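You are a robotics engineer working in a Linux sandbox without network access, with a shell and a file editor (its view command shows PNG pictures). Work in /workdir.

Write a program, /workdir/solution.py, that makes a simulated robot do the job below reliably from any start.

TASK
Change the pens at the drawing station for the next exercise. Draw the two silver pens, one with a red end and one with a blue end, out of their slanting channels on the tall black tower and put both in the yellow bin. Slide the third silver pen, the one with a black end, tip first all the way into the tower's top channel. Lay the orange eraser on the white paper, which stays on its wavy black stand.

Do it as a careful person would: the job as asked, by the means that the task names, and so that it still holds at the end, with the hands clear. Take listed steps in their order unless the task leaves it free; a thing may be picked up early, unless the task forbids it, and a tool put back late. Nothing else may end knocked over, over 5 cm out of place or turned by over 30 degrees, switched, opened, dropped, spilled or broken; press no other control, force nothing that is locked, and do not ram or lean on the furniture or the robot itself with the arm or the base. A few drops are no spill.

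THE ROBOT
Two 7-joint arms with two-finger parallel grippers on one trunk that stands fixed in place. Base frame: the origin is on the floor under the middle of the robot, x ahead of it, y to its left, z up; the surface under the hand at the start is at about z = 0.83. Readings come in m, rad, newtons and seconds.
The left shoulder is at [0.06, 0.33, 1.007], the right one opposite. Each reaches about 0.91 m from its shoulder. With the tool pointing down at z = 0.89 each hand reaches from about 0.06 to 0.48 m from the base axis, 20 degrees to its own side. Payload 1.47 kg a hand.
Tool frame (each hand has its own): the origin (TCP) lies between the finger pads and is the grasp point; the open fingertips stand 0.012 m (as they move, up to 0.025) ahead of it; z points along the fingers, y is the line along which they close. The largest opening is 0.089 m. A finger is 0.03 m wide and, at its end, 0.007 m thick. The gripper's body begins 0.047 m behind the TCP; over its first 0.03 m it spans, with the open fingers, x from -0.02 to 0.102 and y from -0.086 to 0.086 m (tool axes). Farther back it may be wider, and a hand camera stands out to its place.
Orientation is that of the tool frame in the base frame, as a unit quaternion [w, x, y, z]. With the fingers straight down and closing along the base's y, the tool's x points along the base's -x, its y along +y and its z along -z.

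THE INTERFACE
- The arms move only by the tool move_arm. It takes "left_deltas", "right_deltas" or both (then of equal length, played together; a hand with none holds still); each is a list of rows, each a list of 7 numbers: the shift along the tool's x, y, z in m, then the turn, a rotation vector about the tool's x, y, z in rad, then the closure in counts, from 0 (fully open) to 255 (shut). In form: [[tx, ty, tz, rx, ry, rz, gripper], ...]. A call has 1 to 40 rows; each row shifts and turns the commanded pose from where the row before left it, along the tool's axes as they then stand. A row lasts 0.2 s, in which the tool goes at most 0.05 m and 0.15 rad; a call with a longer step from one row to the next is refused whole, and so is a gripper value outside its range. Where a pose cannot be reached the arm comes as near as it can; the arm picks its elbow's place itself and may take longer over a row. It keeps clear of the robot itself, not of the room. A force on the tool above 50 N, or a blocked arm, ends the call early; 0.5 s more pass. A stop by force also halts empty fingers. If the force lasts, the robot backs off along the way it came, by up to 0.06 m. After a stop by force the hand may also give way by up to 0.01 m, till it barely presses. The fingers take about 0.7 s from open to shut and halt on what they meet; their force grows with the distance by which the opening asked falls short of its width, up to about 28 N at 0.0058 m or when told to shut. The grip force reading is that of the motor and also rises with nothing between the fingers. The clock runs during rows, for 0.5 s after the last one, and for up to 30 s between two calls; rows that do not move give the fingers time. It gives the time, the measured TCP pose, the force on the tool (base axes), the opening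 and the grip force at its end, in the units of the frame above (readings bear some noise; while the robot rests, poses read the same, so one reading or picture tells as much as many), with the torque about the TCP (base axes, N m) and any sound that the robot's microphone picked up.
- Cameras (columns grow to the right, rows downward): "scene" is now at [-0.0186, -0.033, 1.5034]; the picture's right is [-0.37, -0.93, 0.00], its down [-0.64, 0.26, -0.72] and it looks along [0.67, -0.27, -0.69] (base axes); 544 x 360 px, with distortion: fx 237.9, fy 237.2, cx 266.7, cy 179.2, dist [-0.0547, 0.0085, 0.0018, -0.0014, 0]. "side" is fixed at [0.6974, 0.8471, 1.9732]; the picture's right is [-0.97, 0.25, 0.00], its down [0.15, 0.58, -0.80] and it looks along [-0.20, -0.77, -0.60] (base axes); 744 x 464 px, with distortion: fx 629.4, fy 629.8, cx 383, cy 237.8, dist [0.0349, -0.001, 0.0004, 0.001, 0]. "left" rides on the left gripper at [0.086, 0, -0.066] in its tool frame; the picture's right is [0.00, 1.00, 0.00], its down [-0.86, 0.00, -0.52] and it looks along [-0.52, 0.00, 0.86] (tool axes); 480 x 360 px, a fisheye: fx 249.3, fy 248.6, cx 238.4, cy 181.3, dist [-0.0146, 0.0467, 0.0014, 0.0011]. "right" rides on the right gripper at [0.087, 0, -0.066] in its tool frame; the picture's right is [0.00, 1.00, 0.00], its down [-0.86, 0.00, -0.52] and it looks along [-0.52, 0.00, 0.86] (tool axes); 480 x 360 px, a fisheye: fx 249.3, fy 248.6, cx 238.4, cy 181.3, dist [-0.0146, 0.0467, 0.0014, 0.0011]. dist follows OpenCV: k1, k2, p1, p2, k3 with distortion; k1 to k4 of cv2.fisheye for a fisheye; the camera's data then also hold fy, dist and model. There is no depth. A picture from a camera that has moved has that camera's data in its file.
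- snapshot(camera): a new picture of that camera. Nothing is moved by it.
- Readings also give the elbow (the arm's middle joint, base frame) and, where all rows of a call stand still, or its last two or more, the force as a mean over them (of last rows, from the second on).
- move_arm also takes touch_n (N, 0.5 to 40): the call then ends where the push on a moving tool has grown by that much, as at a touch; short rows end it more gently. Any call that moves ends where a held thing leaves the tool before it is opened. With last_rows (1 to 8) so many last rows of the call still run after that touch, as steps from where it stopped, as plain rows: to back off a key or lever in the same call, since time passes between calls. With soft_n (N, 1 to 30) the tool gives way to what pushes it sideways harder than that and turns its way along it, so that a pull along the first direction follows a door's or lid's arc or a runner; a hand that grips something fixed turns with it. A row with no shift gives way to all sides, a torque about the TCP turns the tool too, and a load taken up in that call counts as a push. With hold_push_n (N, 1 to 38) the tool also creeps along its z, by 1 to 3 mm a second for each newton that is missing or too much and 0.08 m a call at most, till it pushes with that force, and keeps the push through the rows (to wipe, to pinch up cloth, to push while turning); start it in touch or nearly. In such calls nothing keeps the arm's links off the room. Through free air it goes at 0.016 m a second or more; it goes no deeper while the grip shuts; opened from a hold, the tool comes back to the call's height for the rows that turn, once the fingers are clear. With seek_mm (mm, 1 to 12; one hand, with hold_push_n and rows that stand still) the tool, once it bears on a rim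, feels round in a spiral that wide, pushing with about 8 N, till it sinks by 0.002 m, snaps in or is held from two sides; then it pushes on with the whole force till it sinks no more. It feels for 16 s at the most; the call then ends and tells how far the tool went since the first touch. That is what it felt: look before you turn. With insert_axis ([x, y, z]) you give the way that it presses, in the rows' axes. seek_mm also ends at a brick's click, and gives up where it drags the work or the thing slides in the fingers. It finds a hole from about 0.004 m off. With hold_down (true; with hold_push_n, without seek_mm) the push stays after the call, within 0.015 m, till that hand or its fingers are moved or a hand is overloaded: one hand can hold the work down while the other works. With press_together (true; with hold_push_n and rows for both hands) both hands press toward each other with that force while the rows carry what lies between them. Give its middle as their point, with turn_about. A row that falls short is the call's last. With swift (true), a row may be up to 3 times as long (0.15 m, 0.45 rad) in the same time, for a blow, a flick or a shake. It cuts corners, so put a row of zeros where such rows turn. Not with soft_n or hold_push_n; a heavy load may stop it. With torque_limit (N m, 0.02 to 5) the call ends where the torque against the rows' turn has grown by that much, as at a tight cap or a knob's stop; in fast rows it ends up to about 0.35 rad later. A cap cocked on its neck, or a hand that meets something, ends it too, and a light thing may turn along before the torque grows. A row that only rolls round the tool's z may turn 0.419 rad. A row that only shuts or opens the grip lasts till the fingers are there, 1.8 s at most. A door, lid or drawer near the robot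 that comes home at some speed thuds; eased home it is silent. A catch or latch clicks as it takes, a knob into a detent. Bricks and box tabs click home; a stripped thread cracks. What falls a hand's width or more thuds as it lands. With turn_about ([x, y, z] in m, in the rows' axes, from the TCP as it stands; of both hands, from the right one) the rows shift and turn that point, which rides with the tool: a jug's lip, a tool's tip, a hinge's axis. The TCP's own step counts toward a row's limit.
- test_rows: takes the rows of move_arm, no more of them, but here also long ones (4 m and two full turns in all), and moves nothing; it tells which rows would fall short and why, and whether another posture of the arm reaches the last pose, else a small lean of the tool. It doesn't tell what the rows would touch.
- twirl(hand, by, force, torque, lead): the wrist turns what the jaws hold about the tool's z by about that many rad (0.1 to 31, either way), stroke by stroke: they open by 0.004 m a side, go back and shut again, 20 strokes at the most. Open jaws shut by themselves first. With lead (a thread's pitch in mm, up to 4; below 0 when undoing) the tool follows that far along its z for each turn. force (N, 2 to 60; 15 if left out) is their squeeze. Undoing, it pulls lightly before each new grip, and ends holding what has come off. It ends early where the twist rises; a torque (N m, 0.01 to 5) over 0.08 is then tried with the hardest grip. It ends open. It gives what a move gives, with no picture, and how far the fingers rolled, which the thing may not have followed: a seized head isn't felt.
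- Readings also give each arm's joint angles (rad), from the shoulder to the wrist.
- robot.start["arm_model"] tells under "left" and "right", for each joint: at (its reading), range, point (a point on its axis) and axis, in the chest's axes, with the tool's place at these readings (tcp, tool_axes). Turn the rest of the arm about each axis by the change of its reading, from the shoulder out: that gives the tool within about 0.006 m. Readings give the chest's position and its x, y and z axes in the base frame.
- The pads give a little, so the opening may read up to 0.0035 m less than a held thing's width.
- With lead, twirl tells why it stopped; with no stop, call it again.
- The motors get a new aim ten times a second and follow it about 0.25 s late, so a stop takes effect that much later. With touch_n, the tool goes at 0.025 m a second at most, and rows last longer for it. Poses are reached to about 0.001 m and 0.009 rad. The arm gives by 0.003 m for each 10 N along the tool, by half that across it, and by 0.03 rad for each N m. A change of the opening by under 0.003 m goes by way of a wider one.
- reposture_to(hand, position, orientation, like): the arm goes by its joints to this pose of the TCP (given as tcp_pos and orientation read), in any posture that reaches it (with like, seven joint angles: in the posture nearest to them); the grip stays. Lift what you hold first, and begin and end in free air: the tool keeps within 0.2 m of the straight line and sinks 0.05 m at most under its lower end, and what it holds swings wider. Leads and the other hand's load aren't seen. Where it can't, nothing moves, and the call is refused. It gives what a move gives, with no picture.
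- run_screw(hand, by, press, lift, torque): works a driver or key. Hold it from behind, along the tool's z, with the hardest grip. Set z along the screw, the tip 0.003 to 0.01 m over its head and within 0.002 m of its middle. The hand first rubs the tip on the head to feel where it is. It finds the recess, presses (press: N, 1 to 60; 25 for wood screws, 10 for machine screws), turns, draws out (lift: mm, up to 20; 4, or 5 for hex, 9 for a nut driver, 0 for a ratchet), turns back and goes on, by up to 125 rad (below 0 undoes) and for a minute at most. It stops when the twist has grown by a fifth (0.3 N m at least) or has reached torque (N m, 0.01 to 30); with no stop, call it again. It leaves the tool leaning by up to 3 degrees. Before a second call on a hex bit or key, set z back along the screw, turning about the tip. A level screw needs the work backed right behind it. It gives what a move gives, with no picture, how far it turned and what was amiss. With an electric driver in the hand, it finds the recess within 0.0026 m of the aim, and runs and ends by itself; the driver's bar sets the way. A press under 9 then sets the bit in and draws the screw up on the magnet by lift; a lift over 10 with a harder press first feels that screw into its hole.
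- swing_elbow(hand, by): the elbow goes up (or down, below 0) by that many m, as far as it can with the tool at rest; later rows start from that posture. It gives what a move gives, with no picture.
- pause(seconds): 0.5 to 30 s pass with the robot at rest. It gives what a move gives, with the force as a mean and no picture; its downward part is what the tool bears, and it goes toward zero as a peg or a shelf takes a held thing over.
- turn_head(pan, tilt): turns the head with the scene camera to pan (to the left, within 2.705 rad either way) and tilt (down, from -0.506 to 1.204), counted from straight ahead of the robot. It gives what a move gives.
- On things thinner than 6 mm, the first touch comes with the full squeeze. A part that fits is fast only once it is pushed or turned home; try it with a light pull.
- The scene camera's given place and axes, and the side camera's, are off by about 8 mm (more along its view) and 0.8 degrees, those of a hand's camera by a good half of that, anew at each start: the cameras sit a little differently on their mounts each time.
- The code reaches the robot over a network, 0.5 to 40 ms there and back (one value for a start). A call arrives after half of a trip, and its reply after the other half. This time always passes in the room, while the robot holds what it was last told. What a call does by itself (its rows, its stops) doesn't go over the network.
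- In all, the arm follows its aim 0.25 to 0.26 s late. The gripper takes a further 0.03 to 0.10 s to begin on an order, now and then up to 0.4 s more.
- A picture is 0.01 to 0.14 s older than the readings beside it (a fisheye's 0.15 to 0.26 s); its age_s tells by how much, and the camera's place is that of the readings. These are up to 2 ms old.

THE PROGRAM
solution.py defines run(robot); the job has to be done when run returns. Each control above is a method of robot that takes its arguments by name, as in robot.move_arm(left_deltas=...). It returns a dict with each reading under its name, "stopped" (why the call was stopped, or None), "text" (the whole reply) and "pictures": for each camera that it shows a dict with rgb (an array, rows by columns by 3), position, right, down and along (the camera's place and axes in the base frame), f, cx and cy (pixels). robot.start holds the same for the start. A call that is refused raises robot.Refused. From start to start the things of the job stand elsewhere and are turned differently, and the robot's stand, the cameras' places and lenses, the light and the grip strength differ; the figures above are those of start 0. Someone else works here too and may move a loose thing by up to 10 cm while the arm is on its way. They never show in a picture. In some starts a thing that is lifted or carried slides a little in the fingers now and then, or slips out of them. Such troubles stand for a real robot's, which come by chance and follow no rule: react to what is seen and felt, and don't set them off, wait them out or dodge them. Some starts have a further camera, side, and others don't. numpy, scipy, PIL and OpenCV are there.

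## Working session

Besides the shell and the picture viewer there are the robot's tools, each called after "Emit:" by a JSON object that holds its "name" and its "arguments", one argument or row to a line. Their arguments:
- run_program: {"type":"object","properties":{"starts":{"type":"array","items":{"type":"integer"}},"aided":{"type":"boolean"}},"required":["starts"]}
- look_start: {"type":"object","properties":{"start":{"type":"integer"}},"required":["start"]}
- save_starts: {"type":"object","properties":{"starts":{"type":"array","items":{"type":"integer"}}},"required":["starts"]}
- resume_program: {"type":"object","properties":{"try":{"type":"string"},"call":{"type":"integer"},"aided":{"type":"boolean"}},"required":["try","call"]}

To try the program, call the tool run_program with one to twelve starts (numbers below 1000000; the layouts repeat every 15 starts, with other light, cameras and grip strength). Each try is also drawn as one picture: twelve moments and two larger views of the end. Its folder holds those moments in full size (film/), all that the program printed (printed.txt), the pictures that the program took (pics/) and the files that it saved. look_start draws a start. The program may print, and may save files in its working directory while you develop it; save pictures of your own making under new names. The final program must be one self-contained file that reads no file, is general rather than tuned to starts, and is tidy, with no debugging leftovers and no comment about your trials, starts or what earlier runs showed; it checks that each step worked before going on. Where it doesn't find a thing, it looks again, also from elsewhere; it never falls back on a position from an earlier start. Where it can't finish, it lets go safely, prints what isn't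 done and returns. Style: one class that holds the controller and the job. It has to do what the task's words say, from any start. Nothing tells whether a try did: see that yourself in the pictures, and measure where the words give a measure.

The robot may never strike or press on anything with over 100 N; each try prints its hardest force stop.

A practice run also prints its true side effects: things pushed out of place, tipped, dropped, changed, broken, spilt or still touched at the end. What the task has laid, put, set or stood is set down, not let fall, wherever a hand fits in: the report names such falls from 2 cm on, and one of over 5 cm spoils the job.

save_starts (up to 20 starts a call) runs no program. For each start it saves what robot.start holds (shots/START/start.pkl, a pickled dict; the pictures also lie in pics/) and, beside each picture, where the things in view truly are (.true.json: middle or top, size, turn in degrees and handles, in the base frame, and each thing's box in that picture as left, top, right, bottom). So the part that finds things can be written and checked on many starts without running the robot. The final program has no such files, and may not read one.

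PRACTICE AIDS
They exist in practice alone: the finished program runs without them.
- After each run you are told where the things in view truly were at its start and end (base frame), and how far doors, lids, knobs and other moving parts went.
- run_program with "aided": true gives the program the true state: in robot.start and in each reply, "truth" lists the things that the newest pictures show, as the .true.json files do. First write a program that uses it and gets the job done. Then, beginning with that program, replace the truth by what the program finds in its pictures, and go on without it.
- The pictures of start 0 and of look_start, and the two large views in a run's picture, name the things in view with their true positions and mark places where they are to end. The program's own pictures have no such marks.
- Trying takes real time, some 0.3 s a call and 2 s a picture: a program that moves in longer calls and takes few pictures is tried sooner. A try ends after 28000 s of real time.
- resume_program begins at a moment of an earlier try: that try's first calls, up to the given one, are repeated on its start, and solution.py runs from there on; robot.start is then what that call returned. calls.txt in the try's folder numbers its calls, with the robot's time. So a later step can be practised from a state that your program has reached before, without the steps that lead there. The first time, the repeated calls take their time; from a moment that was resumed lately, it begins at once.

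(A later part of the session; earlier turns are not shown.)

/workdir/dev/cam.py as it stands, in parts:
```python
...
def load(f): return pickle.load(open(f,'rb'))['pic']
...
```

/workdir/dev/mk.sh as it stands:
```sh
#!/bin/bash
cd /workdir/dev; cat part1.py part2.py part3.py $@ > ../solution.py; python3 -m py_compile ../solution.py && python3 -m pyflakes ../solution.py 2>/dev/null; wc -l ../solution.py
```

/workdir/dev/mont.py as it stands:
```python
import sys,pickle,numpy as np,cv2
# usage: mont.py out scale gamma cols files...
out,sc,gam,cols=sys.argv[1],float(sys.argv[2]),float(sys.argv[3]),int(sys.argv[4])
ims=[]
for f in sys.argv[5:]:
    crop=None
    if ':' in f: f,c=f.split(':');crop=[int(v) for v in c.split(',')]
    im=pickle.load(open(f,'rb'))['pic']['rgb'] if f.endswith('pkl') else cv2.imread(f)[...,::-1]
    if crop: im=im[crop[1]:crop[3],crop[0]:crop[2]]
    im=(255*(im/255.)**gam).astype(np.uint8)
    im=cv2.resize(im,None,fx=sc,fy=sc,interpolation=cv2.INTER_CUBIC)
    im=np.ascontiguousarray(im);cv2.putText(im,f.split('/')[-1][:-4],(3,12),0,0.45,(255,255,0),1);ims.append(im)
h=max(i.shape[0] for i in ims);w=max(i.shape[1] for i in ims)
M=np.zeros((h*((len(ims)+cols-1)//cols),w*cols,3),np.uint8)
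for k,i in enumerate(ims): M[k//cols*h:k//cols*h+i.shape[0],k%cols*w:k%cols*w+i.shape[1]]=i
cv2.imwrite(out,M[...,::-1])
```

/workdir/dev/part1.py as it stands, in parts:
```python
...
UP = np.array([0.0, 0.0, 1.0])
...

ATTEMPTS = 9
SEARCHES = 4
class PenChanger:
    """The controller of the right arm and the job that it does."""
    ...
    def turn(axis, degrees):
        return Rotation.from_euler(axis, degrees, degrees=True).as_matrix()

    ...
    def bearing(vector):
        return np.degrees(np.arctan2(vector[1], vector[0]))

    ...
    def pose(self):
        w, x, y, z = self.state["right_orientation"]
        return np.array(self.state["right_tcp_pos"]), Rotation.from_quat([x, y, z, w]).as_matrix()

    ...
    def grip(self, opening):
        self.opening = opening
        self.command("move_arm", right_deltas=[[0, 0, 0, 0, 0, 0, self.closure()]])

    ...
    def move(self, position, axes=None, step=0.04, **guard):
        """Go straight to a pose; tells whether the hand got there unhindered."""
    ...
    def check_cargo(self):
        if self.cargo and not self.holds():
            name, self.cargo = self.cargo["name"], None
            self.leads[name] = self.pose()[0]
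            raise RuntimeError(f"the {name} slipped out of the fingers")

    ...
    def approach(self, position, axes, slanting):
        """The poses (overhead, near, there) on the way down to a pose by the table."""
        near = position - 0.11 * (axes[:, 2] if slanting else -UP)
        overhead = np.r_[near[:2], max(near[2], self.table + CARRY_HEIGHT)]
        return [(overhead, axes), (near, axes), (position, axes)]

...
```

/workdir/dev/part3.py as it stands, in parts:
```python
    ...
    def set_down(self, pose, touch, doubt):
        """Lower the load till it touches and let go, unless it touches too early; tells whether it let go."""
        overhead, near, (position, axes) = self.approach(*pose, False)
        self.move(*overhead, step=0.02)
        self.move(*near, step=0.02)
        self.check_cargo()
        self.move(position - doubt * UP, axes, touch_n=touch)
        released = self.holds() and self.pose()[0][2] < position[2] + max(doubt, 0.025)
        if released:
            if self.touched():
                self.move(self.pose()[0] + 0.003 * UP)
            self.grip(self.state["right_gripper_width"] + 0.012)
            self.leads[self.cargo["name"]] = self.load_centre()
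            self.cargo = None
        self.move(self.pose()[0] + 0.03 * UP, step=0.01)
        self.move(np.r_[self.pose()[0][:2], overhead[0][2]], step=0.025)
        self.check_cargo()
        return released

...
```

```bash
cd /workdir/dev; cat dbg.py lg.sh; ./mk.sh dbg.py
```

```text
# ---- practice only
import pickle as _pk, sys as _sys, traceback as _tb, time as _time
class _Dbg(PenChanger):
    n = 0
    seen = {}
    def L(self, *a):
        with open('log.txt', 'a') as f:
            with np.printoptions(precision=3, suppress=True, linewidth=200): print(f"{self.state['t']:.1f}", *a, file=f)
    def command(self, control, **kw):
        super().command(control, **kw); r = self.state; p, R = self.pose()
        st = [f.name for f in _tb.extract_stack()[:-1] if f.name not in ('command', 'move', 'run', 'attempt', '<listcomp>', '<module>', 'w')]
        st = [s for s in st if hasattr(PenChanger, s)]
        if control != 'pause':
            self.L(' ', '>'.join(st[-3:]), control[:5], p, 'q', np.round(r['right_joint angles'], 1), 'F', r['right_wrist_force'], 'w', r['right_gripper_width'], (r['stopped'] or '')[:45], r.get('sound', '') or '')
    def look(self):
        self.command('pause', seconds=0.5); r = self.robot.snapshot(camera='right'); _Dbg.n += 1
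        who = [f.name for f in _tb.extract_stack()[:-1] if hasattr(PenChanger, f.name) and f.name not in ('look_at', 'look')][-1]
        _pk.dump({'pic': r['pictures']['right'], 'read': {k: v for k, v in self.state.items() if k != 'pictures'}, 'truth': r.get('truth'), 'mount': self.mount, 'tower': self.tower, 'table': self.table, 'places': self.places, 'cargo': self.cargo, 'pens_in_tower': self.pens_in_tower, 'leads': self.leads, 'opening': self.opening}, open(f'v{self.n:03d}.pkl', 'wb'))
        self.now = {t['name'].split()[0]: t for t in r.get('truth') or []}; x = ''
        if self.cargo and self.cargo['name'].split()[0] in self.now:
            t = self.now[self.cargo['name'].split()[0]]; p, R = self.pose(); x = f"IN {((np.array(t['centre']) - p) @ R * 1000).round(1)} tilt {t['tilt']}"
        self.L('LOOK', f'v{self.n:03d}', who, x)
        return self.develop(r['pictures']['right'])
    def spot(self, view, name, *a):
        ok = super().spot(view, name, *a); t = self.now.get({'bin': 'parts', 'paper': 'white'}.get(name, name.split()[0]))
        self.L('SPOT', name, ok and (self.places[name][0], round(self.bearing(self.places[name][1][:, 0]))), t and (t['centre'], t.get('yaw'), t.get('tilt')) or ''); return ok
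    def confirm(self, view, name):
        ok = super().confirm(view, name); t = self.now.get(name.split()[0])
        self.L('SPOT3', name, ok and (self.places[name][0], round(self.bearing(self.places[name][1][:, 0])), round(np.degrees(np.arcsin(self.places[name][1][2, 0])))), t and (t['centre'], t.get('yaw'), t.get('tilt')) or ''); return ok
    def rank(self, options, opening, slanting, but, least):
        r = super().rank(options, opening, slanting, but, least)
        if not r: self.L('PLAN none'); return r
        o = r[0]; self.L('PLAN', len(r), round(o[0], 2), o[1][0], 'z', o[1][1][:, 2], 'yaw', round(self.yaw_of(o[1][1])), 'room', round(self.margin([o[1]], opening, but), 4)); return r
    def plan_drag(self, name, opening):
        a, b = super().plan_drag(name, opening); self.L('PLAN drag', a[0], a[1][:, 2], round(self.yaw_of(a[1])), b[0] - a[0], b[1][:, 2]); return a, b
def _wrap(name):
    def w(self, *a, **k):
        try: r = getattr(PenChanger, name)(self, *a, **k)
        except (RuntimeError, self.robot.Refused) as e: self.L('FAIL', name, e); raise
        self.L('RET', name, r if not isinstance(r, dict) else '', self.cargo['pose'][0] if name == 'spot_pen_in_hand' else '')
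        if name == 'find_tower': self.L('TOWER', (self.tower[0] * 1000).round(1), round(self.bearing(self.tower[1][:, 0]), 2), self.mount * 1000)
        return r
    setattr(_Dbg, name, w)
for _n in 'find_tower measure_tower fit_tower spot_pen_in_hand push_home is_seen_home is_seen_in_bin is_seen_on_paper set_down clear_pen load_pen lay_eraser survey lay_aside drag_clear unwind'.split(): _wrap(_n)
def run(robot):
    _Dbg(robot).run()
#!/bin/bash
# lg.sh run from to [all|noq]
awk -v a=${2:-0} -v b=${3:-99999} '$1>=a && $1<=b' /workdir/runs/$1/log.txt | sed 's/array(//g; s/\[ */[/g; s/  */ /g; s/the force on the tool changed by as much as w/TOUCH/; s/ move_ / /; s/\([^0-9]\)0\.\([0-9]\)/\1.\2/g' | if [ "$4" = all ]; then cat; elif [ "$4" = noq ]; then sed 's/ q \[[^]]*\]//'; else grep -E 'LOOK|SPOT|PLAN|RET|FAIL|TOWER|TOUCH|left the|thud|force|block' | sed 's/ q \[[^]]*\]//'; fi | cut -c1-190
1416 ../solution.py
```

Emit:
{"name": "run_program", "arguments": {
  "starts": [147,141,143],
  "aided": true
}}

```text
start 147: the program ran to its end; ended at 267 s after 162 calls; force stops 0; side effects: none; picture: runs/031_start147/film.png
truly, at the start (base frame, m): red plotting pen middle [0.725, -0.515, 1.187], turned -29.0 degrees; parts bin middle [0.516, -0.507, 0.892], turned 179.0 degrees; blue plotting pen middle [0.727, -0.512, 1.129], turned 35.0 degrees; black plotting pen middle [0.45, -0.262, 0.839], turned 90.0 degrees; top pen channel top [0.791, -0.513, 1.162], turned 0.0 degrees; eraser middle [0.354, -0.25, 0.836], turned 111.0 degrees; white paper middle [0.713, -0.16, 0.969]; aluminium cube middle [0.489, 0.239, 0.85], turned 89.0 degrees; aluminium cube middle [0.531, 0.239, 0.85], turned 89.0 degrees; aluminium cube middle [0.489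, 0.197, 0.85], turned 91.0 degrees; aluminium cube middle [0.531, 0.197, 0.85], turned 91.0 degrees; aluminium cube middle [0.573, 0.239, 0.85], turned 91.0 degrees; aluminium cube middle [0.489, 0.155, 0.85], turned 90.0 degrees; aluminium cube middle [0.573, 0.197, 0.85], turned 90.0 degrees; silver cube tray middle [0.531, 0.197, 0.835], turned 90.0 degrees; aluminium cube middle [0.531, 0.155, 0.85], turned 89.0 degrees
truly, at the end (base frame, m): red plotting pen middle [0.536, -0.52, 0.843], turned 180.0 degrees; parts bin middle [0.515, -0.507, 0.892], turned 180.0 degrees; blue plotting pen middle [0.491, -0.521, 0.843], turned -180.0 degrees; black plotting pen middle [0.728, -0.514, 1.186], turned 92.0 degrees; top pen channel top [0.791, -0.513, 1.162], turned 0.0 degrees; eraser middle [0.677, -0.179, 0.971], turned -136.0 degrees; white paper middle [0.713, -0.16, 0.969]; reference pin middle [0.764, -0.315, 1.459], slid to 0.0 (shut 0.0, open 0.035); aluminium cube middle [0.489, 0.239, 0.85], turned 89.0 degrees; aluminium cube middle [0.531, 0.239, 0.85], turned 89.0 degrees; aluminium cube middle [0.489, 0.197, 0.85], turned 91.0 degrees; aluminium cube middle [0.531, 0.197, 0.85], turned 91.0 degrees; aluminium cube middle [0.573, 0.239, 0.85], turned 91.0 degrees; aluminium cube middle [0.489, 0.155, 0.85], turned 90.0 degrees; aluminium cube middle [0.573, 0.197, 0.85], turned 90.0 degrees; silver cube tray middle [0.531, 0.197, 0.835], turned 90.0 degrees
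truly, parts that move: reference pin slides from 0 (shut) to 35 (open) mm: 0 at the start, 0 to 0 on the way, 0 at the end
Setback: the eraser slipped out of the fingers
The job is done.

start 141: the program ran to its end; ended at 276 s after 157 calls; force stops 0; side effects: none; picture: runs/031_start141/film.png
truly, at the start (base frame, m): red plotting pen middle [0.725, -0.465, 1.187], turned -29.0 degrees; parts bin middle [0.447, -0.514, 0.892], turned 98.0 degrees; blue plotting pen middle [0.727, -0.462, 1.129], turned 35.0 degrees; black plotting pen middle [0.45, -0.212, 0.839], turned 90.0 degrees; top pen channel top [0.791, -0.463, 1.162], turned 0.0 degrees; eraser middle [0.385, -0.088, 0.836], turned 41.0 degrees; white paper middle [0.713, -0.11, 0.969]; aluminium cube middle [0.489, 0.289, 0.85], turned 89.0 degrees; aluminium cube middle [0.489, 0.247, 0.85], turned 91.0 degrees; aluminium cube middle [0.489, 0.205, 0.85], turned 90.0 degrees; aluminium cube middle [0.531, 0.289, 0.85], turned 89.0 degrees; aluminium cube middle [0.531, 0.247, 0.85], turned 91.0 degrees; aluminium cube middle [0.531, 0.205, 0.85], turned 89.0 degrees
truly, at the end (base frame, m): red plotting pen middle [0.436, -0.539, 0.843], turned 96.0 degrees; parts bin middle [0.447, -0.514, 0.892], turned 98.0 degrees; blue plotting pen middle [0.431, -0.498, 0.843], turned 98.0 degrees; black plotting pen middle [0.728, -0.464, 1.186], turned 93.0 degrees; top pen channel top [0.791, -0.463, 1.162], turned 0.0 degrees; eraser middle [0.696, -0.121, 0.97], turned 17.0 degrees; white paper middle [0.707, -0.104, 0.968]; reference pin middle [0.764, -0.265, 1.459], slid to 0.0 (shut 0.0, open 0.035); aluminium cube middle [0.489, 0.289, 0.85], turned 89.0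 degrees; aluminium cube middle [0.489, 0.247, 0.85], turned 91.0 degrees; aluminium cube middle [0.489, 0.205, 0.85], turned 90.0 degrees; aluminium cube middle [0.531, 0.289, 0.85], turned 89.0 degrees; aluminium cube middle [0.531, 0.247, 0.85], turned 91.0 degrees; aluminium cube middle [0.531, 0.205, 0.85], turned 89.0 degrees
truly, parts that move: reference pin slides from 0 (shut) to 35 (open) mm: 0 at the start, 0 to 0 on the way, 0 at the end
Setback: the fingers did not get the black pen as planned
The job is done.

start 143: the program ran to its end; ended at 268 s after 168 calls; force stops 0; side effects: none; picture: runs/031_start143/film.png
truly, at the start (base frame, m): red plotting pen middle [0.675, -0.415, 1.187], turned -29.0 degrees; parts bin middle [0.432, -0.412, 0.892], turned 72.0 degrees; blue plotting pen middle [0.677, -0.412, 1.129], turned 35.0 degrees; black plotting pen middle [0.4, -0.162, 0.839], turned 90.0 degrees; top pen channel top [0.741, -0.413, 1.162], turned 0.0 degrees; eraser middle [0.482, -0.009, 0.836], turned -54.0 degrees; white paper middle [0.663, -0.06, 0.969]; aluminium cube middle [0.439, 0.339, 0.85], turned 89.0 degrees; aluminium cube middle [0.439, 0.297, 0.85], turned 91.0 degrees; aluminium cube middle [0.439, 0.255, 0.85], turned 90.0 degrees; aluminium cube middle [0.481, 0.339, 0.85], turned 89.0 degrees; aluminium cube middle [0.481, 0.297, 0.85], turned 91.0 degrees; aluminium cube middle [0.481, 0.255, 0.85], turned 89.0 degrees; silver cube tray middle [0.481, 0.297, 0.835], turned 90.0 degrees; aluminium cube middle [0.523, 0.339, 0.85], turned 91.0 degrees; aluminium cube middle [0.523, 0.297, 0.85], turned 90.0 degrees
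truly, at the end (base frame, m): red plotting pen middle [0.411, -0.431, 0.843], turned 70.0 degrees; parts bin middle [0.432, -0.412, 0.892], turned 72.0 degrees; blue plotting pen middle [0.427, -0.39, 0.843], turned 72.0 degrees; black plotting pen middle [0.678, -0.412, 1.186], turned 87.0 degrees; top pen channel top [0.741, -0.413, 1.162], turned 0.0 degrees; eraser middle [0.658, -0.07, 0.97], turned 52.0 degrees; white paper middle [0.663, -0.059, 0.969]; reference pin middle [0.714, -0.215, 1.459], slid to 0.0 (shut 0.0, open 0.035); aluminium cube middle [0.439, 0.339, 0.85], turned 89.0 degrees; aluminium cube middle [0.439, 0.297, 0.85], turned 91.0 degrees; aluminium cube middle [0.439, 0.255, 0.85], turned 90.0 degrees; aluminium cube middle [0.481, 0.339, 0.85], turned 89.0 degrees; aluminium cube middle [0.481, 0.297, 0.85], turned 91.0 degrees; aluminium cube middle [0.481, 0.255, 0.85], turned 89.0 degrees; silver cube tray middle [0.481, 0.297, 0.835], turned 90.0 degrees; aluminium cube middle [0.523, 0.339, 0.85], turned 91.0 degrees
truly, parts that move: reference pin slides from 0 (shut) to 35 (open) mm: 0 at the start, 0 to 0 on the way, 0 at the end
Setback: the eraser slipped out of the fingers
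The job is done.
```

```bash
cd /workdir/dev; ./mk.sh; grep -n FAIL ../runs/031_start141/log.txt; ./lg.sh 031_start141 120 175 noq; echo; grep -B6 -A3 "left the" ../runs/031_start147/log.txt | cut -c1-220
```

```text
1368 ../solution.py
123:181.2 FAIL load_pen the fingers did not get the black pen as planned
120.5 go_round>reach>raise_elbow swing [.428 -.333 1.186] F [1.2, -.3, -.3] w .0198 
124.5 travel>go_round>reach [.52 -.406 1.175] F [.5, -.5, -.4] w .0198 
125.8 travel>go_round>reach [.513 -.491 1.081] F [-.6, -.1, .3] w .0198 
126.9 LOOK v011 put_in_bin IN [84.4 .1 4.9] tilt 89
126.9 SPOT bin ([.449, -.519, .83 ]), 11) ([.447, -.514, .892], 98.0, 0)
128.3 clear_pen>put_in_bin>set_down [.515 -.49 1.08 ] F [-.3, -.9, -.7] w .0198 
130.0 clear_pen>put_in_bin>set_down [.514 -.491 .971] F [-.1, .1, -.7] w .0198 
135.4 clear_pen>put_in_bin>set_down [.514 -.491 .862] F [-.1, .1, .9] w .0198 stopped in row 3 (right hand): the force on t 
136.1 clear_pen>put_in_bin>set_down [.513 -.491 .863] F [-.5, .7, -.1] w .0198 
137.1 put_in_bin>set_down>grip [.514 -.491 .864] F [-.2, -.6, -.8] w .0318 
138.4 clear_pen>put_in_bin>set_down [.514 -.491 .893] F [-.5, .2, -.4] w .0318 
140.6 clear_pen>put_in_bin>set_down [.513 -.492 1.081] F [.3, .9, -.9] w .0318 
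140.6 RET set_down True 
145.8 travel>go_round>reach [.387 -.502 1.139] F [.3, .0, -.1] w .0318 
146.8 LOOK v012 find 
146.8 SPOT bin ([.447, -.516, .83 ]), 9) ([.447, -.514, .892], 98.0, 0)
146.8 SPOT blue pen ([.432, -.5 , .839]), -171) ([.431, -.498, .843], 98.0, 89)
146.8 RET is_seen_in_bin True 
146.8 RET clear_pen None 
146.8 PLAN 225 .43 [.451 -.255 .856] z [0. 0. -1.] yaw 88 room .0095
150.4 pick_up>line_up>grip [.387 -.503 1.139] F [.0, -.1, .6] w .0274 
154.2 travel>go_round>reach [.45 -.255 1.08 ] F [-1.1, -.3, -.2] w .0274 
156.0 load_pen>pick_up>line_up [.452 -.256 .967] F [.0, -.5, 1.3] w .0274 
157.0 LOOK v013 line_up 
157.0 SPOT red pen False ([.436, -.539, .843], 96.0, 89)
157.0 SPOT blue pen False ([.431, -.498, .843], 98.0, 89)
157.0 SPOT eraser False ([.385, -.088, .836], 41.0, 0)
157.0 PLAN 227 .44 [.45 -.254 .856] z [0. 0. -1.] yaw 90 room .0095
160.5 load_pen>pick_up [.45 -.254 .915] F [-.1, .4, -.2] w .0274 
163.4 load_pen>pick_up [.449 -.255 .856] F [-.3, -.8, -.2] w .0274 
164.5 load_pen>pick_up>grip [.449 -.255 .856] F [-.5, .0, .6] w .0 
165.7 load_pen>pick_up>grip [.449 -.255 .856] F [-.5, .3, -.5] w .0279 
166.6 load_pen>pick_up>back_away [.45 -.255 .906] F [.0, .4, -.1] w .0279 
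168.6 look_at>travel>rise [.45 -.254 1.08 ] F [-.7, .5, .9] w .0279 
171.7 travel>go_round>reach [.391 -.223 1.14 ] F [.6, .7, .5] w .0279 
172.6 go_round>reach>raise_elbow swing [.391 -.223 1.14 ] F [.0, -.3, 1.4] w .0279 
173.6 LOOK v014 find 
173.6 SPOT black pen ([.508, -.216, .839]), 91) ([.51, -.215, .839], 90.0, 89)
```

```bash
cd /workdir/dev; ./lg.sh 031_start141 240 300 noq; python3 - <<'E'
import pickle,glob
for f in sorted(glob.glob('/workdir/runs/031_start141/v*.pkl')):
    d=pickle.load(open(f,'rb'))
    for t in d['truth']:
        if t['name'].startswith('white'): print(f[-8:],d['read']['t'],t)
E
python3 mont.py /tmp/m.png 1.3 1 2 $(ls ../runs/031_start141/v*.pkl | tail -3 | head -1) $(ls ../runs/031_start141/v*.pkl | tail -1)
```

```text
240.6 LOOK v021 find 
240.6 SPOT paper ([.72 , -.117, .97 ]), 5) ([.713, -.11, .969], None, None)
240.6 PLAN 10 1.25 [.686 -.128 .994] z [.165 .053 -.985] yaw 18 room .0624
240.6 PLAN 126 .03 [.375 -.1 .858] z [.131 .114 -.985] yaw 41 room .0103
242.8 pick_up>line_up>grip [.561 -.141 1.243] F [.4, .0, .0] w .0438 
244.9 travel>go_round>reach [.36 -.114 1.078] F [.5, -1.1, .0] w .0438 
246.7 lay_eraser>pick_up>line_up [.361 -.112 .967] F [-.6, .1, -.4] w .0438 
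247.7 LOOK v022 line_up 
247.7 SPOT red pen False ([.436, -.539, .843], 96.0, 89)
247.7 SPOT blue pen False ([.431, -.498, .843], 98.0, 89)
247.7 SPOT eraser ([.377, -.096, .836]), 41) ([.385, -.088, .836], 41.0, 0)
247.7 PLAN 126 .03 [.374 -.098 .858] z [.131 .114 -.985] yaw 41 room .0103
250.2 lay_eraser>pick_up [.367 -.105 .918] F [1.5, .6, .3] w .0438 
253.1 lay_eraser>pick_up [.375 -.098 .858] F [-.3, .2, -.5] w .0438 
254.3 lay_eraser>pick_up>grip [.375 -.098 .859] F [.9, -.9, 2.7] w .022 
255.2 lay_eraser>pick_up>back_away [.37 -.101 .887] F [-.2, -.1, -.5] w .022 
256.9 lay_eraser>pick_up>rise [.47 -.102 .887] F [.9, -.3, .3] w .022 
258.9 lay_eraser>pick_up>rise [.472 -.102 1.08 ] F [.4, -.2, -.5] w .022 
258.9 PLAN 18 .0 [.683 -.129 .996] z [.165 .053 -.985] yaw 18 room .0651
261.1 travel>go_round>reach [.683 -.127 1.107] F [.5, .0, .2] w .022 
261.9 go_round>reach>raise_elbow swing [.683 -.127 1.106] F [.6, .4, -.7] w .022 
263.0 lay_eraser>set_down [.682 -.129 1.106] F [-.2, -1.6, -1.0] w .022 
263.7 lay_eraser>set_down [.683 -.129 1.106] F [-.2, -.5, -.9] w .022 
269.1 lay_eraser>set_down [.683 -.127 .994] F [.1, .3, .7] w .022 stopped in row 4 (right hand): the force on t 
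269.9 lay_eraser>set_down [.683 -.127 .998] F [.2, .9, .1] w .022 
270.8 lay_eraser>set_down>grip [.683 -.127 .998] F [.8, .0, -.4] w .0339 
272.1 lay_eraser>set_down [.682 -.128 1.027] F [.2, .1, .6] w .0339 
273.6 lay_eraser>set_down [.682 -.129 1.106] F [-.7, .9, -1.1] w .0339 
273.6 RET set_down True 
275.4 travel>go_round>reach [.563 -.141 1.244] F [.7, -.5, .9] w .0339 
276.4 LOOK v023 find 
276.4 SPOT paper ([.712, -.109, .97 ]), 15) ([.707, -.104, .968], None, None)
276.4 RET is_seen_on_paper True 
276.4 RET lay_eraser None 
v001.pkl 10.1 {'name': 'white paper', 'centre': [0.713, -0.11, 0.969], 'corners': [[0.596, 0.028, 0.958], [0.619, -0.263, 0.994], [0.829, -0.247, 0.994], [0.806, 0.045, 0.958]], 'top_z': 0.994}
v002.pkl 13.2 {'name': 'white paper', 'centre': [0.713, -0.11, 0.969], 'corners': [[0.596, 0.028, 0.958], [0.619, -0.263, 0.994], [0.829, -0.247, 0.994], [0.806, 0.045, 0.958]], 'top_z': 0.994}
v003.pkl 16.7 {'name': 'white paper', 'centre': [0.713, -0.11, 0.969], 'corners': [[0.596, 0.028, 0.958], [0.619, -0.263, 0.994], [0.829, -0.247, 0.994], [0.806, 0.045, 0.958]], 'top_z': 0.994}
v004.pkl 24.2 {'name': 'white paper', 'centre': [0.713, -0.11, 0.969], 'corners': [[0.596, 0.028, 0.958], [0.619, -0.263, 0.994], [0.829, -0.247, 0.994], [0.806, 0.045, 0.958]], 'top_z': 0.994}
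v005.pkl 30.2 {'name': 'white paper', 'centre': [0.713, -0.11, 0.969], 'corners': [[0.596, 0.028, 0.958], [0.619, -0.263, 0.994], [0.829, -0.247, 0.994], [0.806, 0.045, 0.958]], 'top_z': 0.994}
v006.pkl 34.9 {'name': 'white paper', 'centre': [0.713, -0.11, 0.969], 'corners': [[0.596, 0.028, 0.958], [0.619, -0.263, 0.994], [0.829, -0.247, 0.994], [0.806, 0.045, 0.958]], 'top_z': 0.994}
v007.pkl 38.4 {'name': 'white paper', 'centre': [0.713, -0.11, 0.969], 'corners': [[0.596, 0.028, 0.958], [0.619, -0.263, 0.994], [0.829, -0.247, 0.994], [0.806, 0.045, 0.958]], 'top_z': 0.994}
v008.pkl 68.6 {'name': 'white paper', 'centre': [0.713, -0.11, 0.969], 'corners': [[0.596, 0.028, 0.958], [0.619, -0.263, 0.994], [0.829, -0.247, 0.994], [0.806, 0.045, 0.958]], 'top_z': 0.994}
v009.pkl 91.6 {'name': 'white paper', 'centre': [0.713, -0.11, 0.969], 'corners': [[0.596, 0.028, 0.958], [0.619, -0.263, 0.994], [0.829, -0.247, 0.994], [0.806, 0.045, 0.958]], 'top_z': 0.994}
v010.pkl 94.3 {'name': 'white paper', 'centre': [0.713, -0.11, 0.969], 'corners': [[0.596, 0.028, 0.958], [0.619, -0.263, 0.994], [0.829, -0.247, 0.994], [0.806, 0.045, 0.958]], 'top_z': 0.994}
v011.pkl 126.9 {'name': 'white paper', 'centre': [0.713, -0.11, 0.969], 'corners': [[0.596, 0.028, 0.958], [0.619, -0.263, 0.994], [0.829, -0.247, 0.994], [0.806, 0.045, 0.958]], 'top_z': 0.994}
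v012.pkl 146.8 {'name': 'white paper', 'centre': [0.713, -0.11, 0.969], 'corners': [[0.596, 0.028, 0.958], [0.619, -0.263, 0.994], [0.829, -0.247, 0.994], [0.806, 0.045, 0.958]], 'top_z': 0.994}
v013.pkl 157.0 {'name': 'white paper', 'centre': [0.713, -0.11, 0.969], 'corners': [[0.596, 0.028, 0.958], [0.619, -0.263, 0.994], [0.829, -0.247, 0.994], [0.806, 0.045, 0.958]], 'top_z': 0.994}
v014.pkl 173.6 {'name': 'white paper', 'centre': [0.713, -0.11, 0.969], 'corners': [[0.596, 0.028, 0.958], [0.619, -0.263, 0.994], [0.829, -0.247, 0.994], [0.806, 0.045, 0.958]], 'top_z': 0.994}
v015.pkl 177.2 {'name': 'white paper', 'centre': [0.713, -0.11, 0.969], 'corners': [[0.596, 0.028, 0.958], [0.619, -0.263, 0.994], [0.829, -0.247, 0.994], [0.806, 0.045, 0.958]], 'top_z': 0.994}
v016.pkl 181.2 {'name': 'white paper', 'centre': [0.713, -0.11, 0.969], 'corners': [[0.596, 0.028, 0.958], [0.619, -0.263, 0.994], [0.829, -0.247, 0.994], [0.806, 0.045, 0.958]], 'top_z': 0.994}
v017.pkl 189.5 {'name': 'white paper', 'centre': [0.713, -0.11, 0.969], 'corners': [[0.596, 0.028, 0.958], [0.619, -0.263, 0.994], [0.829, -0.247, 0.994], [0.806, 0.045, 0.958]], 'top_z': 0.994}
v018.pkl 197.8 {'name': 'white paper', 'centre': [0.713, -0.11, 0.969], 'corners': [[0.596, 0.028, 0.958], [0.619, -0.263, 0.994], [0.829, -0.247, 0.994], [0.806, 0.045, 0.958]], 'top_z': 0.994}
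v019.pkl 208.9 {'name': 'white paper', 'centre': [0.713, -0.11, 0.969], 'corners': [[0.596, 0.028, 0.958], [0.619, -0.263, 0.994], [0.829, -0.247, 0.994], [0.806, 0.045, 0.958]], 'top_z': 0.994}
v020.pkl 235.8 {'name': 'white paper', 'centre': [0.713, -0.11, 0.969], 'corners': [[0.596, 0.028, 0.958], [0.619, -0.263, 0.994], [0.829, -0.247, 0.994], [0.806, 0.045, 0.958]], 'top_z': 0.994}
v021.pkl 240.6 {'name': 'white paper', 'centre': [0.713, -0.11, 0.969], 'corners': [[0.596, 0.028, 0.958], [0.619, -0.263, 0.994], [0.829, -0.247, 0.994], [0.806, 0.045, 0.958]], 'top_z': 0.994}
v022.pkl 247.7 {'name': 'white paper', 'centre': [0.713, -0.11, 0.969], 'corners': [[0.596, 0.028, 0.958], [0.619, -0.263, 0.994], [0.829, -0.247, 0.994], [0.806, 0.045, 0.958]], 'top_z': 0.994}
v023.pkl 276.4 {'name': 'white paper', 'centre': [0.707, -0.104, 0.968], 'corners': [[0.568, 0.013, 0.957], [0.641, -0.27, 0.995], [0.844, -0.219, 0.991], [0.772, 0.065, 0.958]], 'top_z': 0.995}
```

View /tmp/m.png

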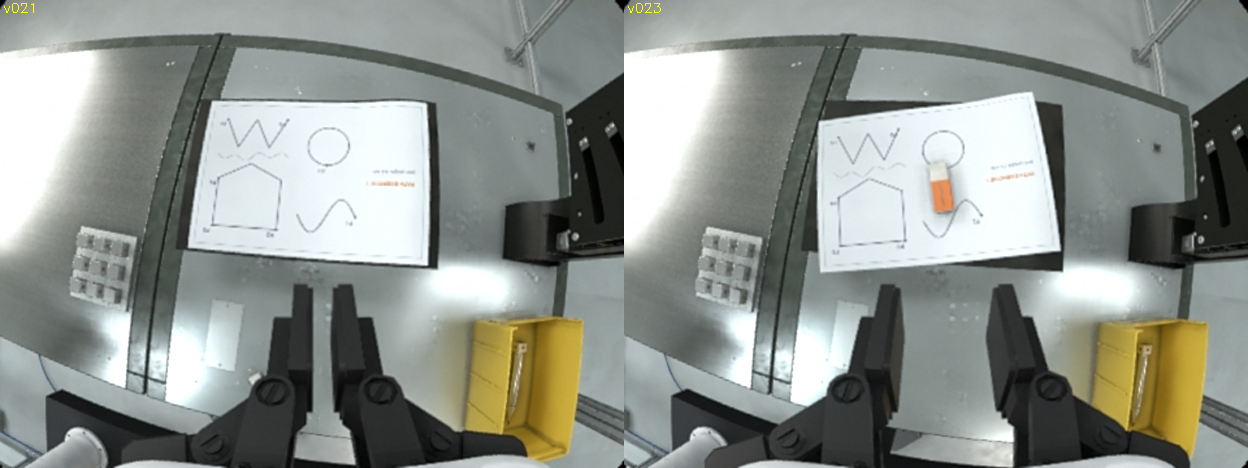

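```bash
cd /workdir/dev; tail -12 ../runs/031_start141/calls.txt; cat > pp1.py <<'E'


def run(robot):
    P = PenChanger(robot); P.opening = 0
    def rep(tag):
        r = robot.snapshot(camera='right'); t = {x['name'].split()[0]: x for x in r['truth']}
        c = np.array(t['white']['corners']); e = c[2] - c[1] + c[3] - c[0]
        print(tag, (P.pose()[0] * 1000).round(1), P.state['right_wrist_force'], P.state['right_gripper_width'], 'paper', t['white']['centre'], round(P.bearing(e), 1), 'eraser', t['eraser']['centre'], t['eraser'].get('tilt'), bool(P.state['stopped']))
    rep('start')
    p, R = P.pose()
    P.move(np.r_[p[:2], 0.961], R, touch_n=2); rep('touch')
    P.move(P.pose()[0] + 0.003 * UP); rep('lift')
    P.grip(P.state['right_gripper_width'] + 0.012); rep('open')
    P.move(P.pose()[0] + 0.03 * UP, step=0.01); rep('up')
E
./mk.sh pp1.py
```

```text
146 261.1 s move_arm
147 261.9 s swing_elbow
148 263.0 s move_arm
149 263.7 s move_arm
150 269.1 s move_arm
151 269.9 s move_arm
152 270.8 s move_arm
153 272.1 s move_arm
154 273.6 s move_arm
155 275.4 s move_arm
156 276.4 s pause
157 276.5 s snapshot
1382 ../solution.py
```

Emit:
{"name": "resume_program", "arguments": {
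  "try": "031_start141",
  "call": 149,
  "aided": true
}}

```text
start 141: the program ran to its end; ended at 264 s after 9 calls; force stops 0; side effects: none; picture: runs/032_start141/film.png
truly, at the start (base frame, m): red plotting pen middle [0.725, -0.465, 1.187], turned -29.0 degrees; parts bin middle [0.447, -0.514, 0.892], turned 98.0 degrees; blue plotting pen middle [0.727, -0.462, 1.129], turned 35.0 degrees; black plotting pen middle [0.45, -0.212, 0.839], turned 90.0 degrees; top pen channel top [0.791, -0.463, 1.162], turned 0.0 degrees; eraser middle [0.385, -0.088, 0.836], turned 41.0 degrees; white paper middle [0.713, -0.11, 0.969]; aluminium cube middle [0.489, 0.289, 0.85], turned 89.0 degrees; aluminium cube middle [0.489, 0.247, 0.85], turned 91.0 degrees; aluminium cube middle [0.489, 0.205, 0.85], turned 90.0 degrees; aluminium cube middle [0.531, 0.289, 0.85], turned 89.0 degrees; aluminium cube middle [0.531, 0.247, 0.85], turned 91.0 degrees; aluminium cube middle [0.531, 0.205, 0.85], turned 89.0 degrees
truly, at the end (base frame, m): red plotting pen middle [0.436, -0.538, 0.843], turned 95.0 degrees; parts bin middle [0.447, -0.514, 0.892], turned 98.0 degrees; blue plotting pen middle [0.43, -0.498, 0.843], turned 98.0 degrees; black plotting pen middle [0.728, -0.465, 1.186], turned 105.0 degrees; top pen channel top [0.791, -0.463, 1.162], turned 0.0 degrees; eraser middle [0.696, -0.121, 0.97], turned 18.0 degrees; white paper middle [0.71, -0.108, 0.968]; aluminium cube middle [0.686, -0.502, 0.971], turned 90.0 degrees; aluminium cube middle [0.573, 0.205, 0.85], turned 89.0 degrees; aluminium cube middle [0.531, 0.205, 0.85], turned 89.0 degrees; aluminium cube middle [0.489, 0.289, 0.85], turned 89.0 degrees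; aluminium cube middle [0.489, 0.247, 0.85], turned 91.0 degrees; aluminium cube middle [0.489, 0.205, 0.85], turned 90.0 degrees; aluminium cube middle [0.573, 0.247, 0.85], turned 90.0 degrees; aluminium cube middle [0.531, 0.289, 0.85], turned 89.0 degrees; aluminium cube middle [0.531, 0.247, 0.85], turned 91.0 degrees
truly, parts that move: reference pin slides from 0 (shut) to 35 (open) mm: 0 at the start, 0 to 0 on the way, 0 at the end
start [ 681.  -129.3 1107.1] [0.0, -0.1, -0.8] 0.0219 paper [0.713, -0.11, 0.969] 4.5 eraser [0.697, -0.124, 1.084] 0 False
touch [ 681.1 -127.4  994.6] [-0.2, -0.2, -0.5] 0.0219 paper [0.711, -0.108, 0.968] 8.2 eraser [0.696, -0.122, 0.971] 0 True
lift [ 680.3 -128.   997.7] [-0.5, 0.1, 0.0] 0.0219 paper [0.71, -0.108, 0.968] 8.4 eraser [0.696, -0.123, 0.974] 0 False
open [ 680.3 -127.8  997.6] [0.1, -0.1, -0.2] 0.0341 paper [0.71, -0.108, 0.968] 8.3 eraser [0.696, -0.121, 0.97] 7 False
up [ 680.6 -128.8 1027.5] [-0.1, 0.6, -0.3] 0.0341 paper [0.71, -0.108, 0.968] 8.3 eraser [0.696, -0.121, 0.97] 7 False
```

```bash
cd /workdir/dev; sed -i 's/P.move(np.r_\[p\[:2\], 0.961\], R, touch_n=2); rep(.touch.)/P.move(np.r_[p[:2], 1.008], R, touch_n=2); rep("near"); P.move(np.r_[p[:2], 0.97], R, step=0.001, touch_n=2); rep("touch"); print(P.state["stopped"], P.state["t"])/' pp1.py; ./mk.sh pp1.py
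```

```text
1382 ../solution.py
```

Emit:
{"name": "resume_program", "arguments": {
  "try": "031_start141",
  "call": 149,
  "aided": true
}}

```text
start 141: the program ran to its end; ended at 267 s after 11 calls; force stops 0; side effects: none; picture: runs/033_start141/film.png
truly, at the start (base frame, m): red plotting pen middle [0.725, -0.465, 1.187], turned -29.0 degrees; parts bin middle [0.447, -0.514, 0.892], turned 98.0 degrees; blue plotting pen middle [0.727, -0.462, 1.129], turned 35.0 degrees; black plotting pen middle [0.45, -0.212, 0.839], turned 90.0 degrees; top pen channel top [0.791, -0.463, 1.162], turned 0.0 degrees; eraser middle [0.385, -0.088, 0.836], turned 41.0 degrees; white paper middle [0.713, -0.11, 0.969]; aluminium cube middle [0.489, 0.289, 0.85], turned 89.0 degrees; aluminium cube middle [0.489, 0.247, 0.85], turned 91.0 degrees; aluminium cube middle [0.489, 0.205, 0.85], turned 90.0 degrees; aluminium cube middle [0.531, 0.289, 0.85], turned 89.0 degrees; aluminium cube middle [0.531, 0.247, 0.85], turned 91.0 degrees; aluminium cube middle [0.531, 0.205, 0.85], turned 89.0 degrees
truly, at the end (base frame, m): red plotting pen middle [0.436, -0.538, 0.843], turned 95.0 degrees; parts bin middle [0.447, -0.514, 0.892], turned 98.0 degrees; blue plotting pen middle [0.43, -0.498, 0.843], turned 98.0 degrees; black plotting pen middle [0.728, -0.465, 1.186], turned 105.0 degrees; top pen channel top [0.791, -0.463, 1.162], turned 0.0 degrees; eraser middle [0.695, -0.122, 0.97], turned 17.0 degrees; white paper middle [0.711, -0.109, 0.968]; aluminium cube middle [0.686, -0.502, 0.971], turned 90.0 degrees; aluminium cube middle [0.573, 0.205, 0.85], turned 89.0 degrees; aluminium cube middle [0.531, 0.205, 0.85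], turned 89.0 degrees; aluminium cube middle [0.489, 0.289, 0.85], turned 89.0 degrees; aluminium cube middle [0.489, 0.247, 0.85], turned 91.0 degrees; aluminium cube middle [0.489, 0.205, 0.85], turned 90.0 degrees; aluminium cube middle [0.573, 0.247, 0.85], turned 90.0 degrees; aluminium cube middle [0.531, 0.289, 0.85], turned 89.0 degrees; aluminium cube middle [0.531, 0.247, 0.85], turned 91.0 degrees
truly, parts that move: reference pin slides from 0 (shut) to 35 (open) mm: 0 at the start, 0 to 0 on the way, 0 at the end
start [ 681.  -129.3 1107.1] [0.0, -0.1, -0.8] 0.0219 paper [0.713, -0.11, 0.969] 4.5 eraser [0.697, -0.124, 1.084] 0 False
near [ 680.7 -127.8 1008.2] [0.9, 0.6, -0.6] 0.0219 paper [0.713, -0.11, 0.969] 4.5 eraser [0.696, -0.123, 0.985] 0 False
touch [ 680.6 -129.1  994.7] [0.2, -0.1, 1.3] 0.0219 paper [0.712, -0.11, 0.969] 6.9 eraser [0.696, -0.124, 0.972] 0 True
stopped in row 16 (right hand): the force on the tool changed by as much as was asked; the commanded pose now lies on the row's line, as far along as the tool got 263.8
lift [ 680.2 -129.3  997.9] [-0.3, 0.3, -0.2] 0.0219 paper [0.712, -0.11, 0.969] 6.9 eraser [0.696, -0.124, 0.975] 0 False
open [ 680.2 -129.3  998. ] [-0.3, -1.6, -0.7] 0.0338 paper [0.711, -0.109, 0.968] 6.6 eraser [0.695, -0.122, 0.97] 7 False
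up [ 680.7 -128.6 1027.5] [0.4, 0.2, 0.4] 0.0338 paper [0.711, -0.109, 0.968] 6.6 eraser [0.695, -0.122, 0.97] 7 False
```

```bash
cd /workdir/dev; cat > pp2.py <<'E'


def run(robot):
    P = PenChanger(robot); P.opening = 0
    def rep():
        r = robot.snapshot(camera='right'); t = {x['name'].split()[0]: x for x in r['truth']}
        c = np.array(t['white']['corners']); e = c[2] - c[1] + c[3] - c[0]
        return np.r_[1000 * c.mean(0)[:2], P.bearing(e)]
    p, R = P.pose(); last = rep()
    P.move(np.r_[p[:2], 1.006], R, touch_n=2)
    for step, n, roll in [(0.04, 2, 0), (0.001, 2, 0), (0.001, 1, 0), (0.0005, 0.7, 0), (0.001, 1, 7), (0.001, 1, -7)]:
        out = []
        for k in range(4):
            A = R @ P.turn('x', roll); q = p + R @ (0, 0, 0.024) - A @ (0, 0, 0.024)
            P.move(np.r_[q[:2], 1.004], A)
            P.move(np.r_[q[:2], 0.987], A, step=step, touch_n=n); z = P.pose()[0][2]
            P.move(P.pose()[0] + 0.003 * UP)
            now = rep(); out.append((round(z * 1000, 1), (now - last).round(1).tolist())); last = now
        print(step, n, roll, out)
E
./mk.sh pp2.py
```

```text
1387 ../solution.py
```

Emit:
{"name": "resume_program", "arguments": {
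  "try": "031_start141",
  "call": 149,
  "aided": true
}}

```text
start 141: the program ran to its end; ended at 368 s after 98 calls; force stops 0; side effects: eraser is still touched; picture: runs/034_start141/film.png
truly, at the start (base frame, m): red plotting pen middle [0.725, -0.465, 1.187], turned -29.0 degrees; parts bin middle [0.447, -0.514, 0.892], turned 98.0 degrees; blue plotting pen middle [0.727, -0.462, 1.129], turned 35.0 degrees; black plotting pen middle [0.45, -0.212, 0.839], turned 90.0 degrees; top pen channel top [0.791, -0.463, 1.162], turned 0.0 degrees; eraser middle [0.385, -0.088, 0.836], turned 41.0 degrees; white paper middle [0.713, -0.11, 0.969]; aluminium cube middle [0.489, 0.289, 0.85], turned 89.0 degrees; aluminium cube middle [0.489, 0.247, 0.85], turned 91.0 degrees; aluminium cube middle [0.489, 0.205, 0.85], turned 90.0 degrees; aluminium cube middle [0.531, 0.289, 0.85], turned 89.0 degrees; aluminium cube middle [0.531, 0.247, 0.85], turned 91.0 degrees; aluminium cube middle [0.531, 0.205, 0.85], turned 89.0 degrees
truly, at the end (base frame, m): red plotting pen middle [0.436, -0.538, 0.843], turned 95.0 degrees; parts bin middle [0.447, -0.514, 0.892], turned 98.0 degrees; blue plotting pen middle [0.43, -0.498, 0.843], turned 98.0 degrees; black plotting pen middle [0.728, -0.465, 1.186], turned 105.0 degrees; top pen channel top [0.791, -0.463, 1.162], turned 0.0 degrees; eraser middle [0.697, -0.124, 0.974], turned 17.0 degrees; white paper middle [0.703, -0.106, 0.968]; aluminium cube middle [0.573, 0.205, 0.85], turned 89.0 degrees; aluminium cube middle [0.686, -0.502, 0.971], turned 90.0 degrees; aluminium cube middle [0.531, 0.205, 0.85], turned 89.0 degrees; aluminium cube middle [0.489, 0.205, 0.85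], turned 90.0 degrees; aluminium cube middle [0.489, 0.289, 0.85], turned 89.0 degrees; aluminium cube middle [0.573, 0.247, 0.85], turned 90.0 degrees; aluminium cube middle [0.489, 0.247, 0.85], turned 91.0 degrees; aluminium cube middle [0.531, 0.247, 0.85], turned 91.0 degrees; aluminium cube middle [0.531, 0.289, 0.85], turned 89.0 degrees
truly, parts that move: reference pin slides from 0 (shut) to 35 (open) mm: 0 at the start, 0 to 0 on the way, 0 at the end
0.04 2 0 [(np.float64(994.7), [-2.7, 1.5, 4.9]), (np.float64(994.8), [-1.8, 1.2, 2.9]), (np.float64(994.7), [-3.0, 1.8, 4.6]), (np.float64(994.8), [0.0, -0.5, 0.6])]
0.001 2 0 [(np.float64(994.9), [0.0, 0.0, 0.0]), (np.float64(994.6), [0.0, 0.0, 0.0]), (np.float64(994.9), [-0.3, -1.2, 0.4]), (np.float64(994.8), [0.0, 0.0, 0.0])]
0.001 1 0 [(np.float64(994.8), [0.0, 0.0, 0.0]), (np.float64(994.8), [0.0, 0.0, 0.0]), (np.float64(994.5), [0.0, 0.0, 0.0]), (np.float64(994.9), [0.0, 0.0, 0.0])]
0.0005 0.7 0 [(np.float64(995.0), [0.0, 0.0, 0.0]), (np.float64(994.8), [0.0, 0.0, 0.0]), (np.float64(994.8), [0.0, 0.0, 0.0]), (np.float64(994.8), [0.0, 0.0, 0.0])]
0.001 1 7 [(np.float64(996.2), [-1.7, 1.2, 1.6]), (np.float64(996.3), [0.0, 0.0, 0.0]), (np.float64(996.2), [0.0, 0.0, 0.0]), (np.float64(996.2), [-0.5, 0.0, 0.1])]
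0.001 1 -7 [(np.float64(993.4), [0.0, 0.0, 0.0]), (np.float64(993.4), [0.2, 0.5, 0.2]), (np.float64(993.3), [0.3, 0.0, -0.0]), (np.float64(993.4), [0.0, 0.0, 0.0])]
```

```bash
cd /workdir/dev; python3 - <<'E'
import glob,re,numpy as np
D=[];B=[]
for lg in sorted(glob.glob('/workdir/runs/0[23]*/log.txt')):
    L=open(lg).read().split('\n')
    for i,l in enumerate(L):
        if 'set_down move_' in l and 'force on t' in l:
            z=float(re.search(r'\[(.*?)\]',l).group(1).split()[2])
            j=max(k for k in range(i) if ' PLAN ' in L[k] and '[' in L[k]); z0=float(re.search(r'\[(.*?)\]',L[j]).group(1).split()[2])
            (D if 'lay_eraser>set_down' in l else B).append(round(1000*(z-z0)))
print(sorted(D));print(sorted(B))
E
```

```text
Traceback (most recent call last):
  File "<stdin>", line 8, in <module>
IndexError: list index out of range
```

```bash
cd /workdir/dev; python3 - <<'E'
import glob,re,numpy as np
D=[];B=[]
def z3(l):
    m=re.search(r'\[\s*(\S+)\s+(\S+)\s+(\S+?)\s*\]',l); return float(m.group(3))
for lg in sorted(glob.glob('/workdir/runs/02[5-9]*/log.txt')+glob.glob('/workdir/runs/031*/log.txt')):
    L=open(lg).read().split('\n')
    for i,l in enumerate(L):
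        if 'set_down move_' in l and 'force on t' in l:
            j=max(k for k in range(i) if ' PLAN ' in L[k] and '[' in L[k])
            (D if 'lay_eraser>set_down' in l else B).append(round(1000*(z3(l)-z3(L[j]))))
print(sorted(D));print(sorted(B))
E
```

```text
[-3, -3, -3, -2, -2, -2, -2, -2, -2, -2, -2, -2, -2, -1, -1, -1, -1, -1, -1, 0, 0, 0, 0, 0, 0, 0, 1, 2, 3, 3, 7]
[-1, -1, -1, 0, 0, 0, 0, 0, 0, 0, 0, 0, 0, 0, 0, 0, 0, 0, 0, 0, 0, 0, 0, 0, 0, 0, 0, 0, 0, 0, 1, 1, 1, 1, 1, 1, 1, 1, 1, 1, 1, 1, 1, 1, 1, 2, 3, 3, 5, 7, 11, 13, 21, 21, 41, 53]
```

```bash
cd /workdir/dev; python3 - <<'E'
s=open('part3.py').read()
old='''        """Lower the load till it touches and let go, unless it touches too early; tells whether it let go."""
        overhead, near, (position, axes) = self.approach(*pose, False)
        self.move(*overhead, step=0.02)
        self.move(*near, step=0.02)
        self.check_cargo()
        self.move(position - doubt * UP, axes, touch_n=touch)
'''
new='''        """Ease the load down till it touches and let go, unless it touches too early; tells whether it let go."""
        overhead, near, (position, axes) = self.approach(*pose, False)
        self.move(*overhead, step=0.02)
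        self.move(*near, step=0.02)
        self.check_cargo()
        self.move(position + 0.012 * UP, axes, touch_n=touch)
        if not self.state["stopped"]:
            self.move(position - doubt * UP, axes, step=0.001, touch_n=touch / 2)
'''
assert old in s
open('part3.py','w').write(s.replace(old,new))
s=open('part1.py').read()
open('part1.py','w').write(s.replace("ATTEMPTS = 9","ATTEMPTS = 14"))
E
./mk.sh dbg.py
```

```text
1418 ../solution.py
```

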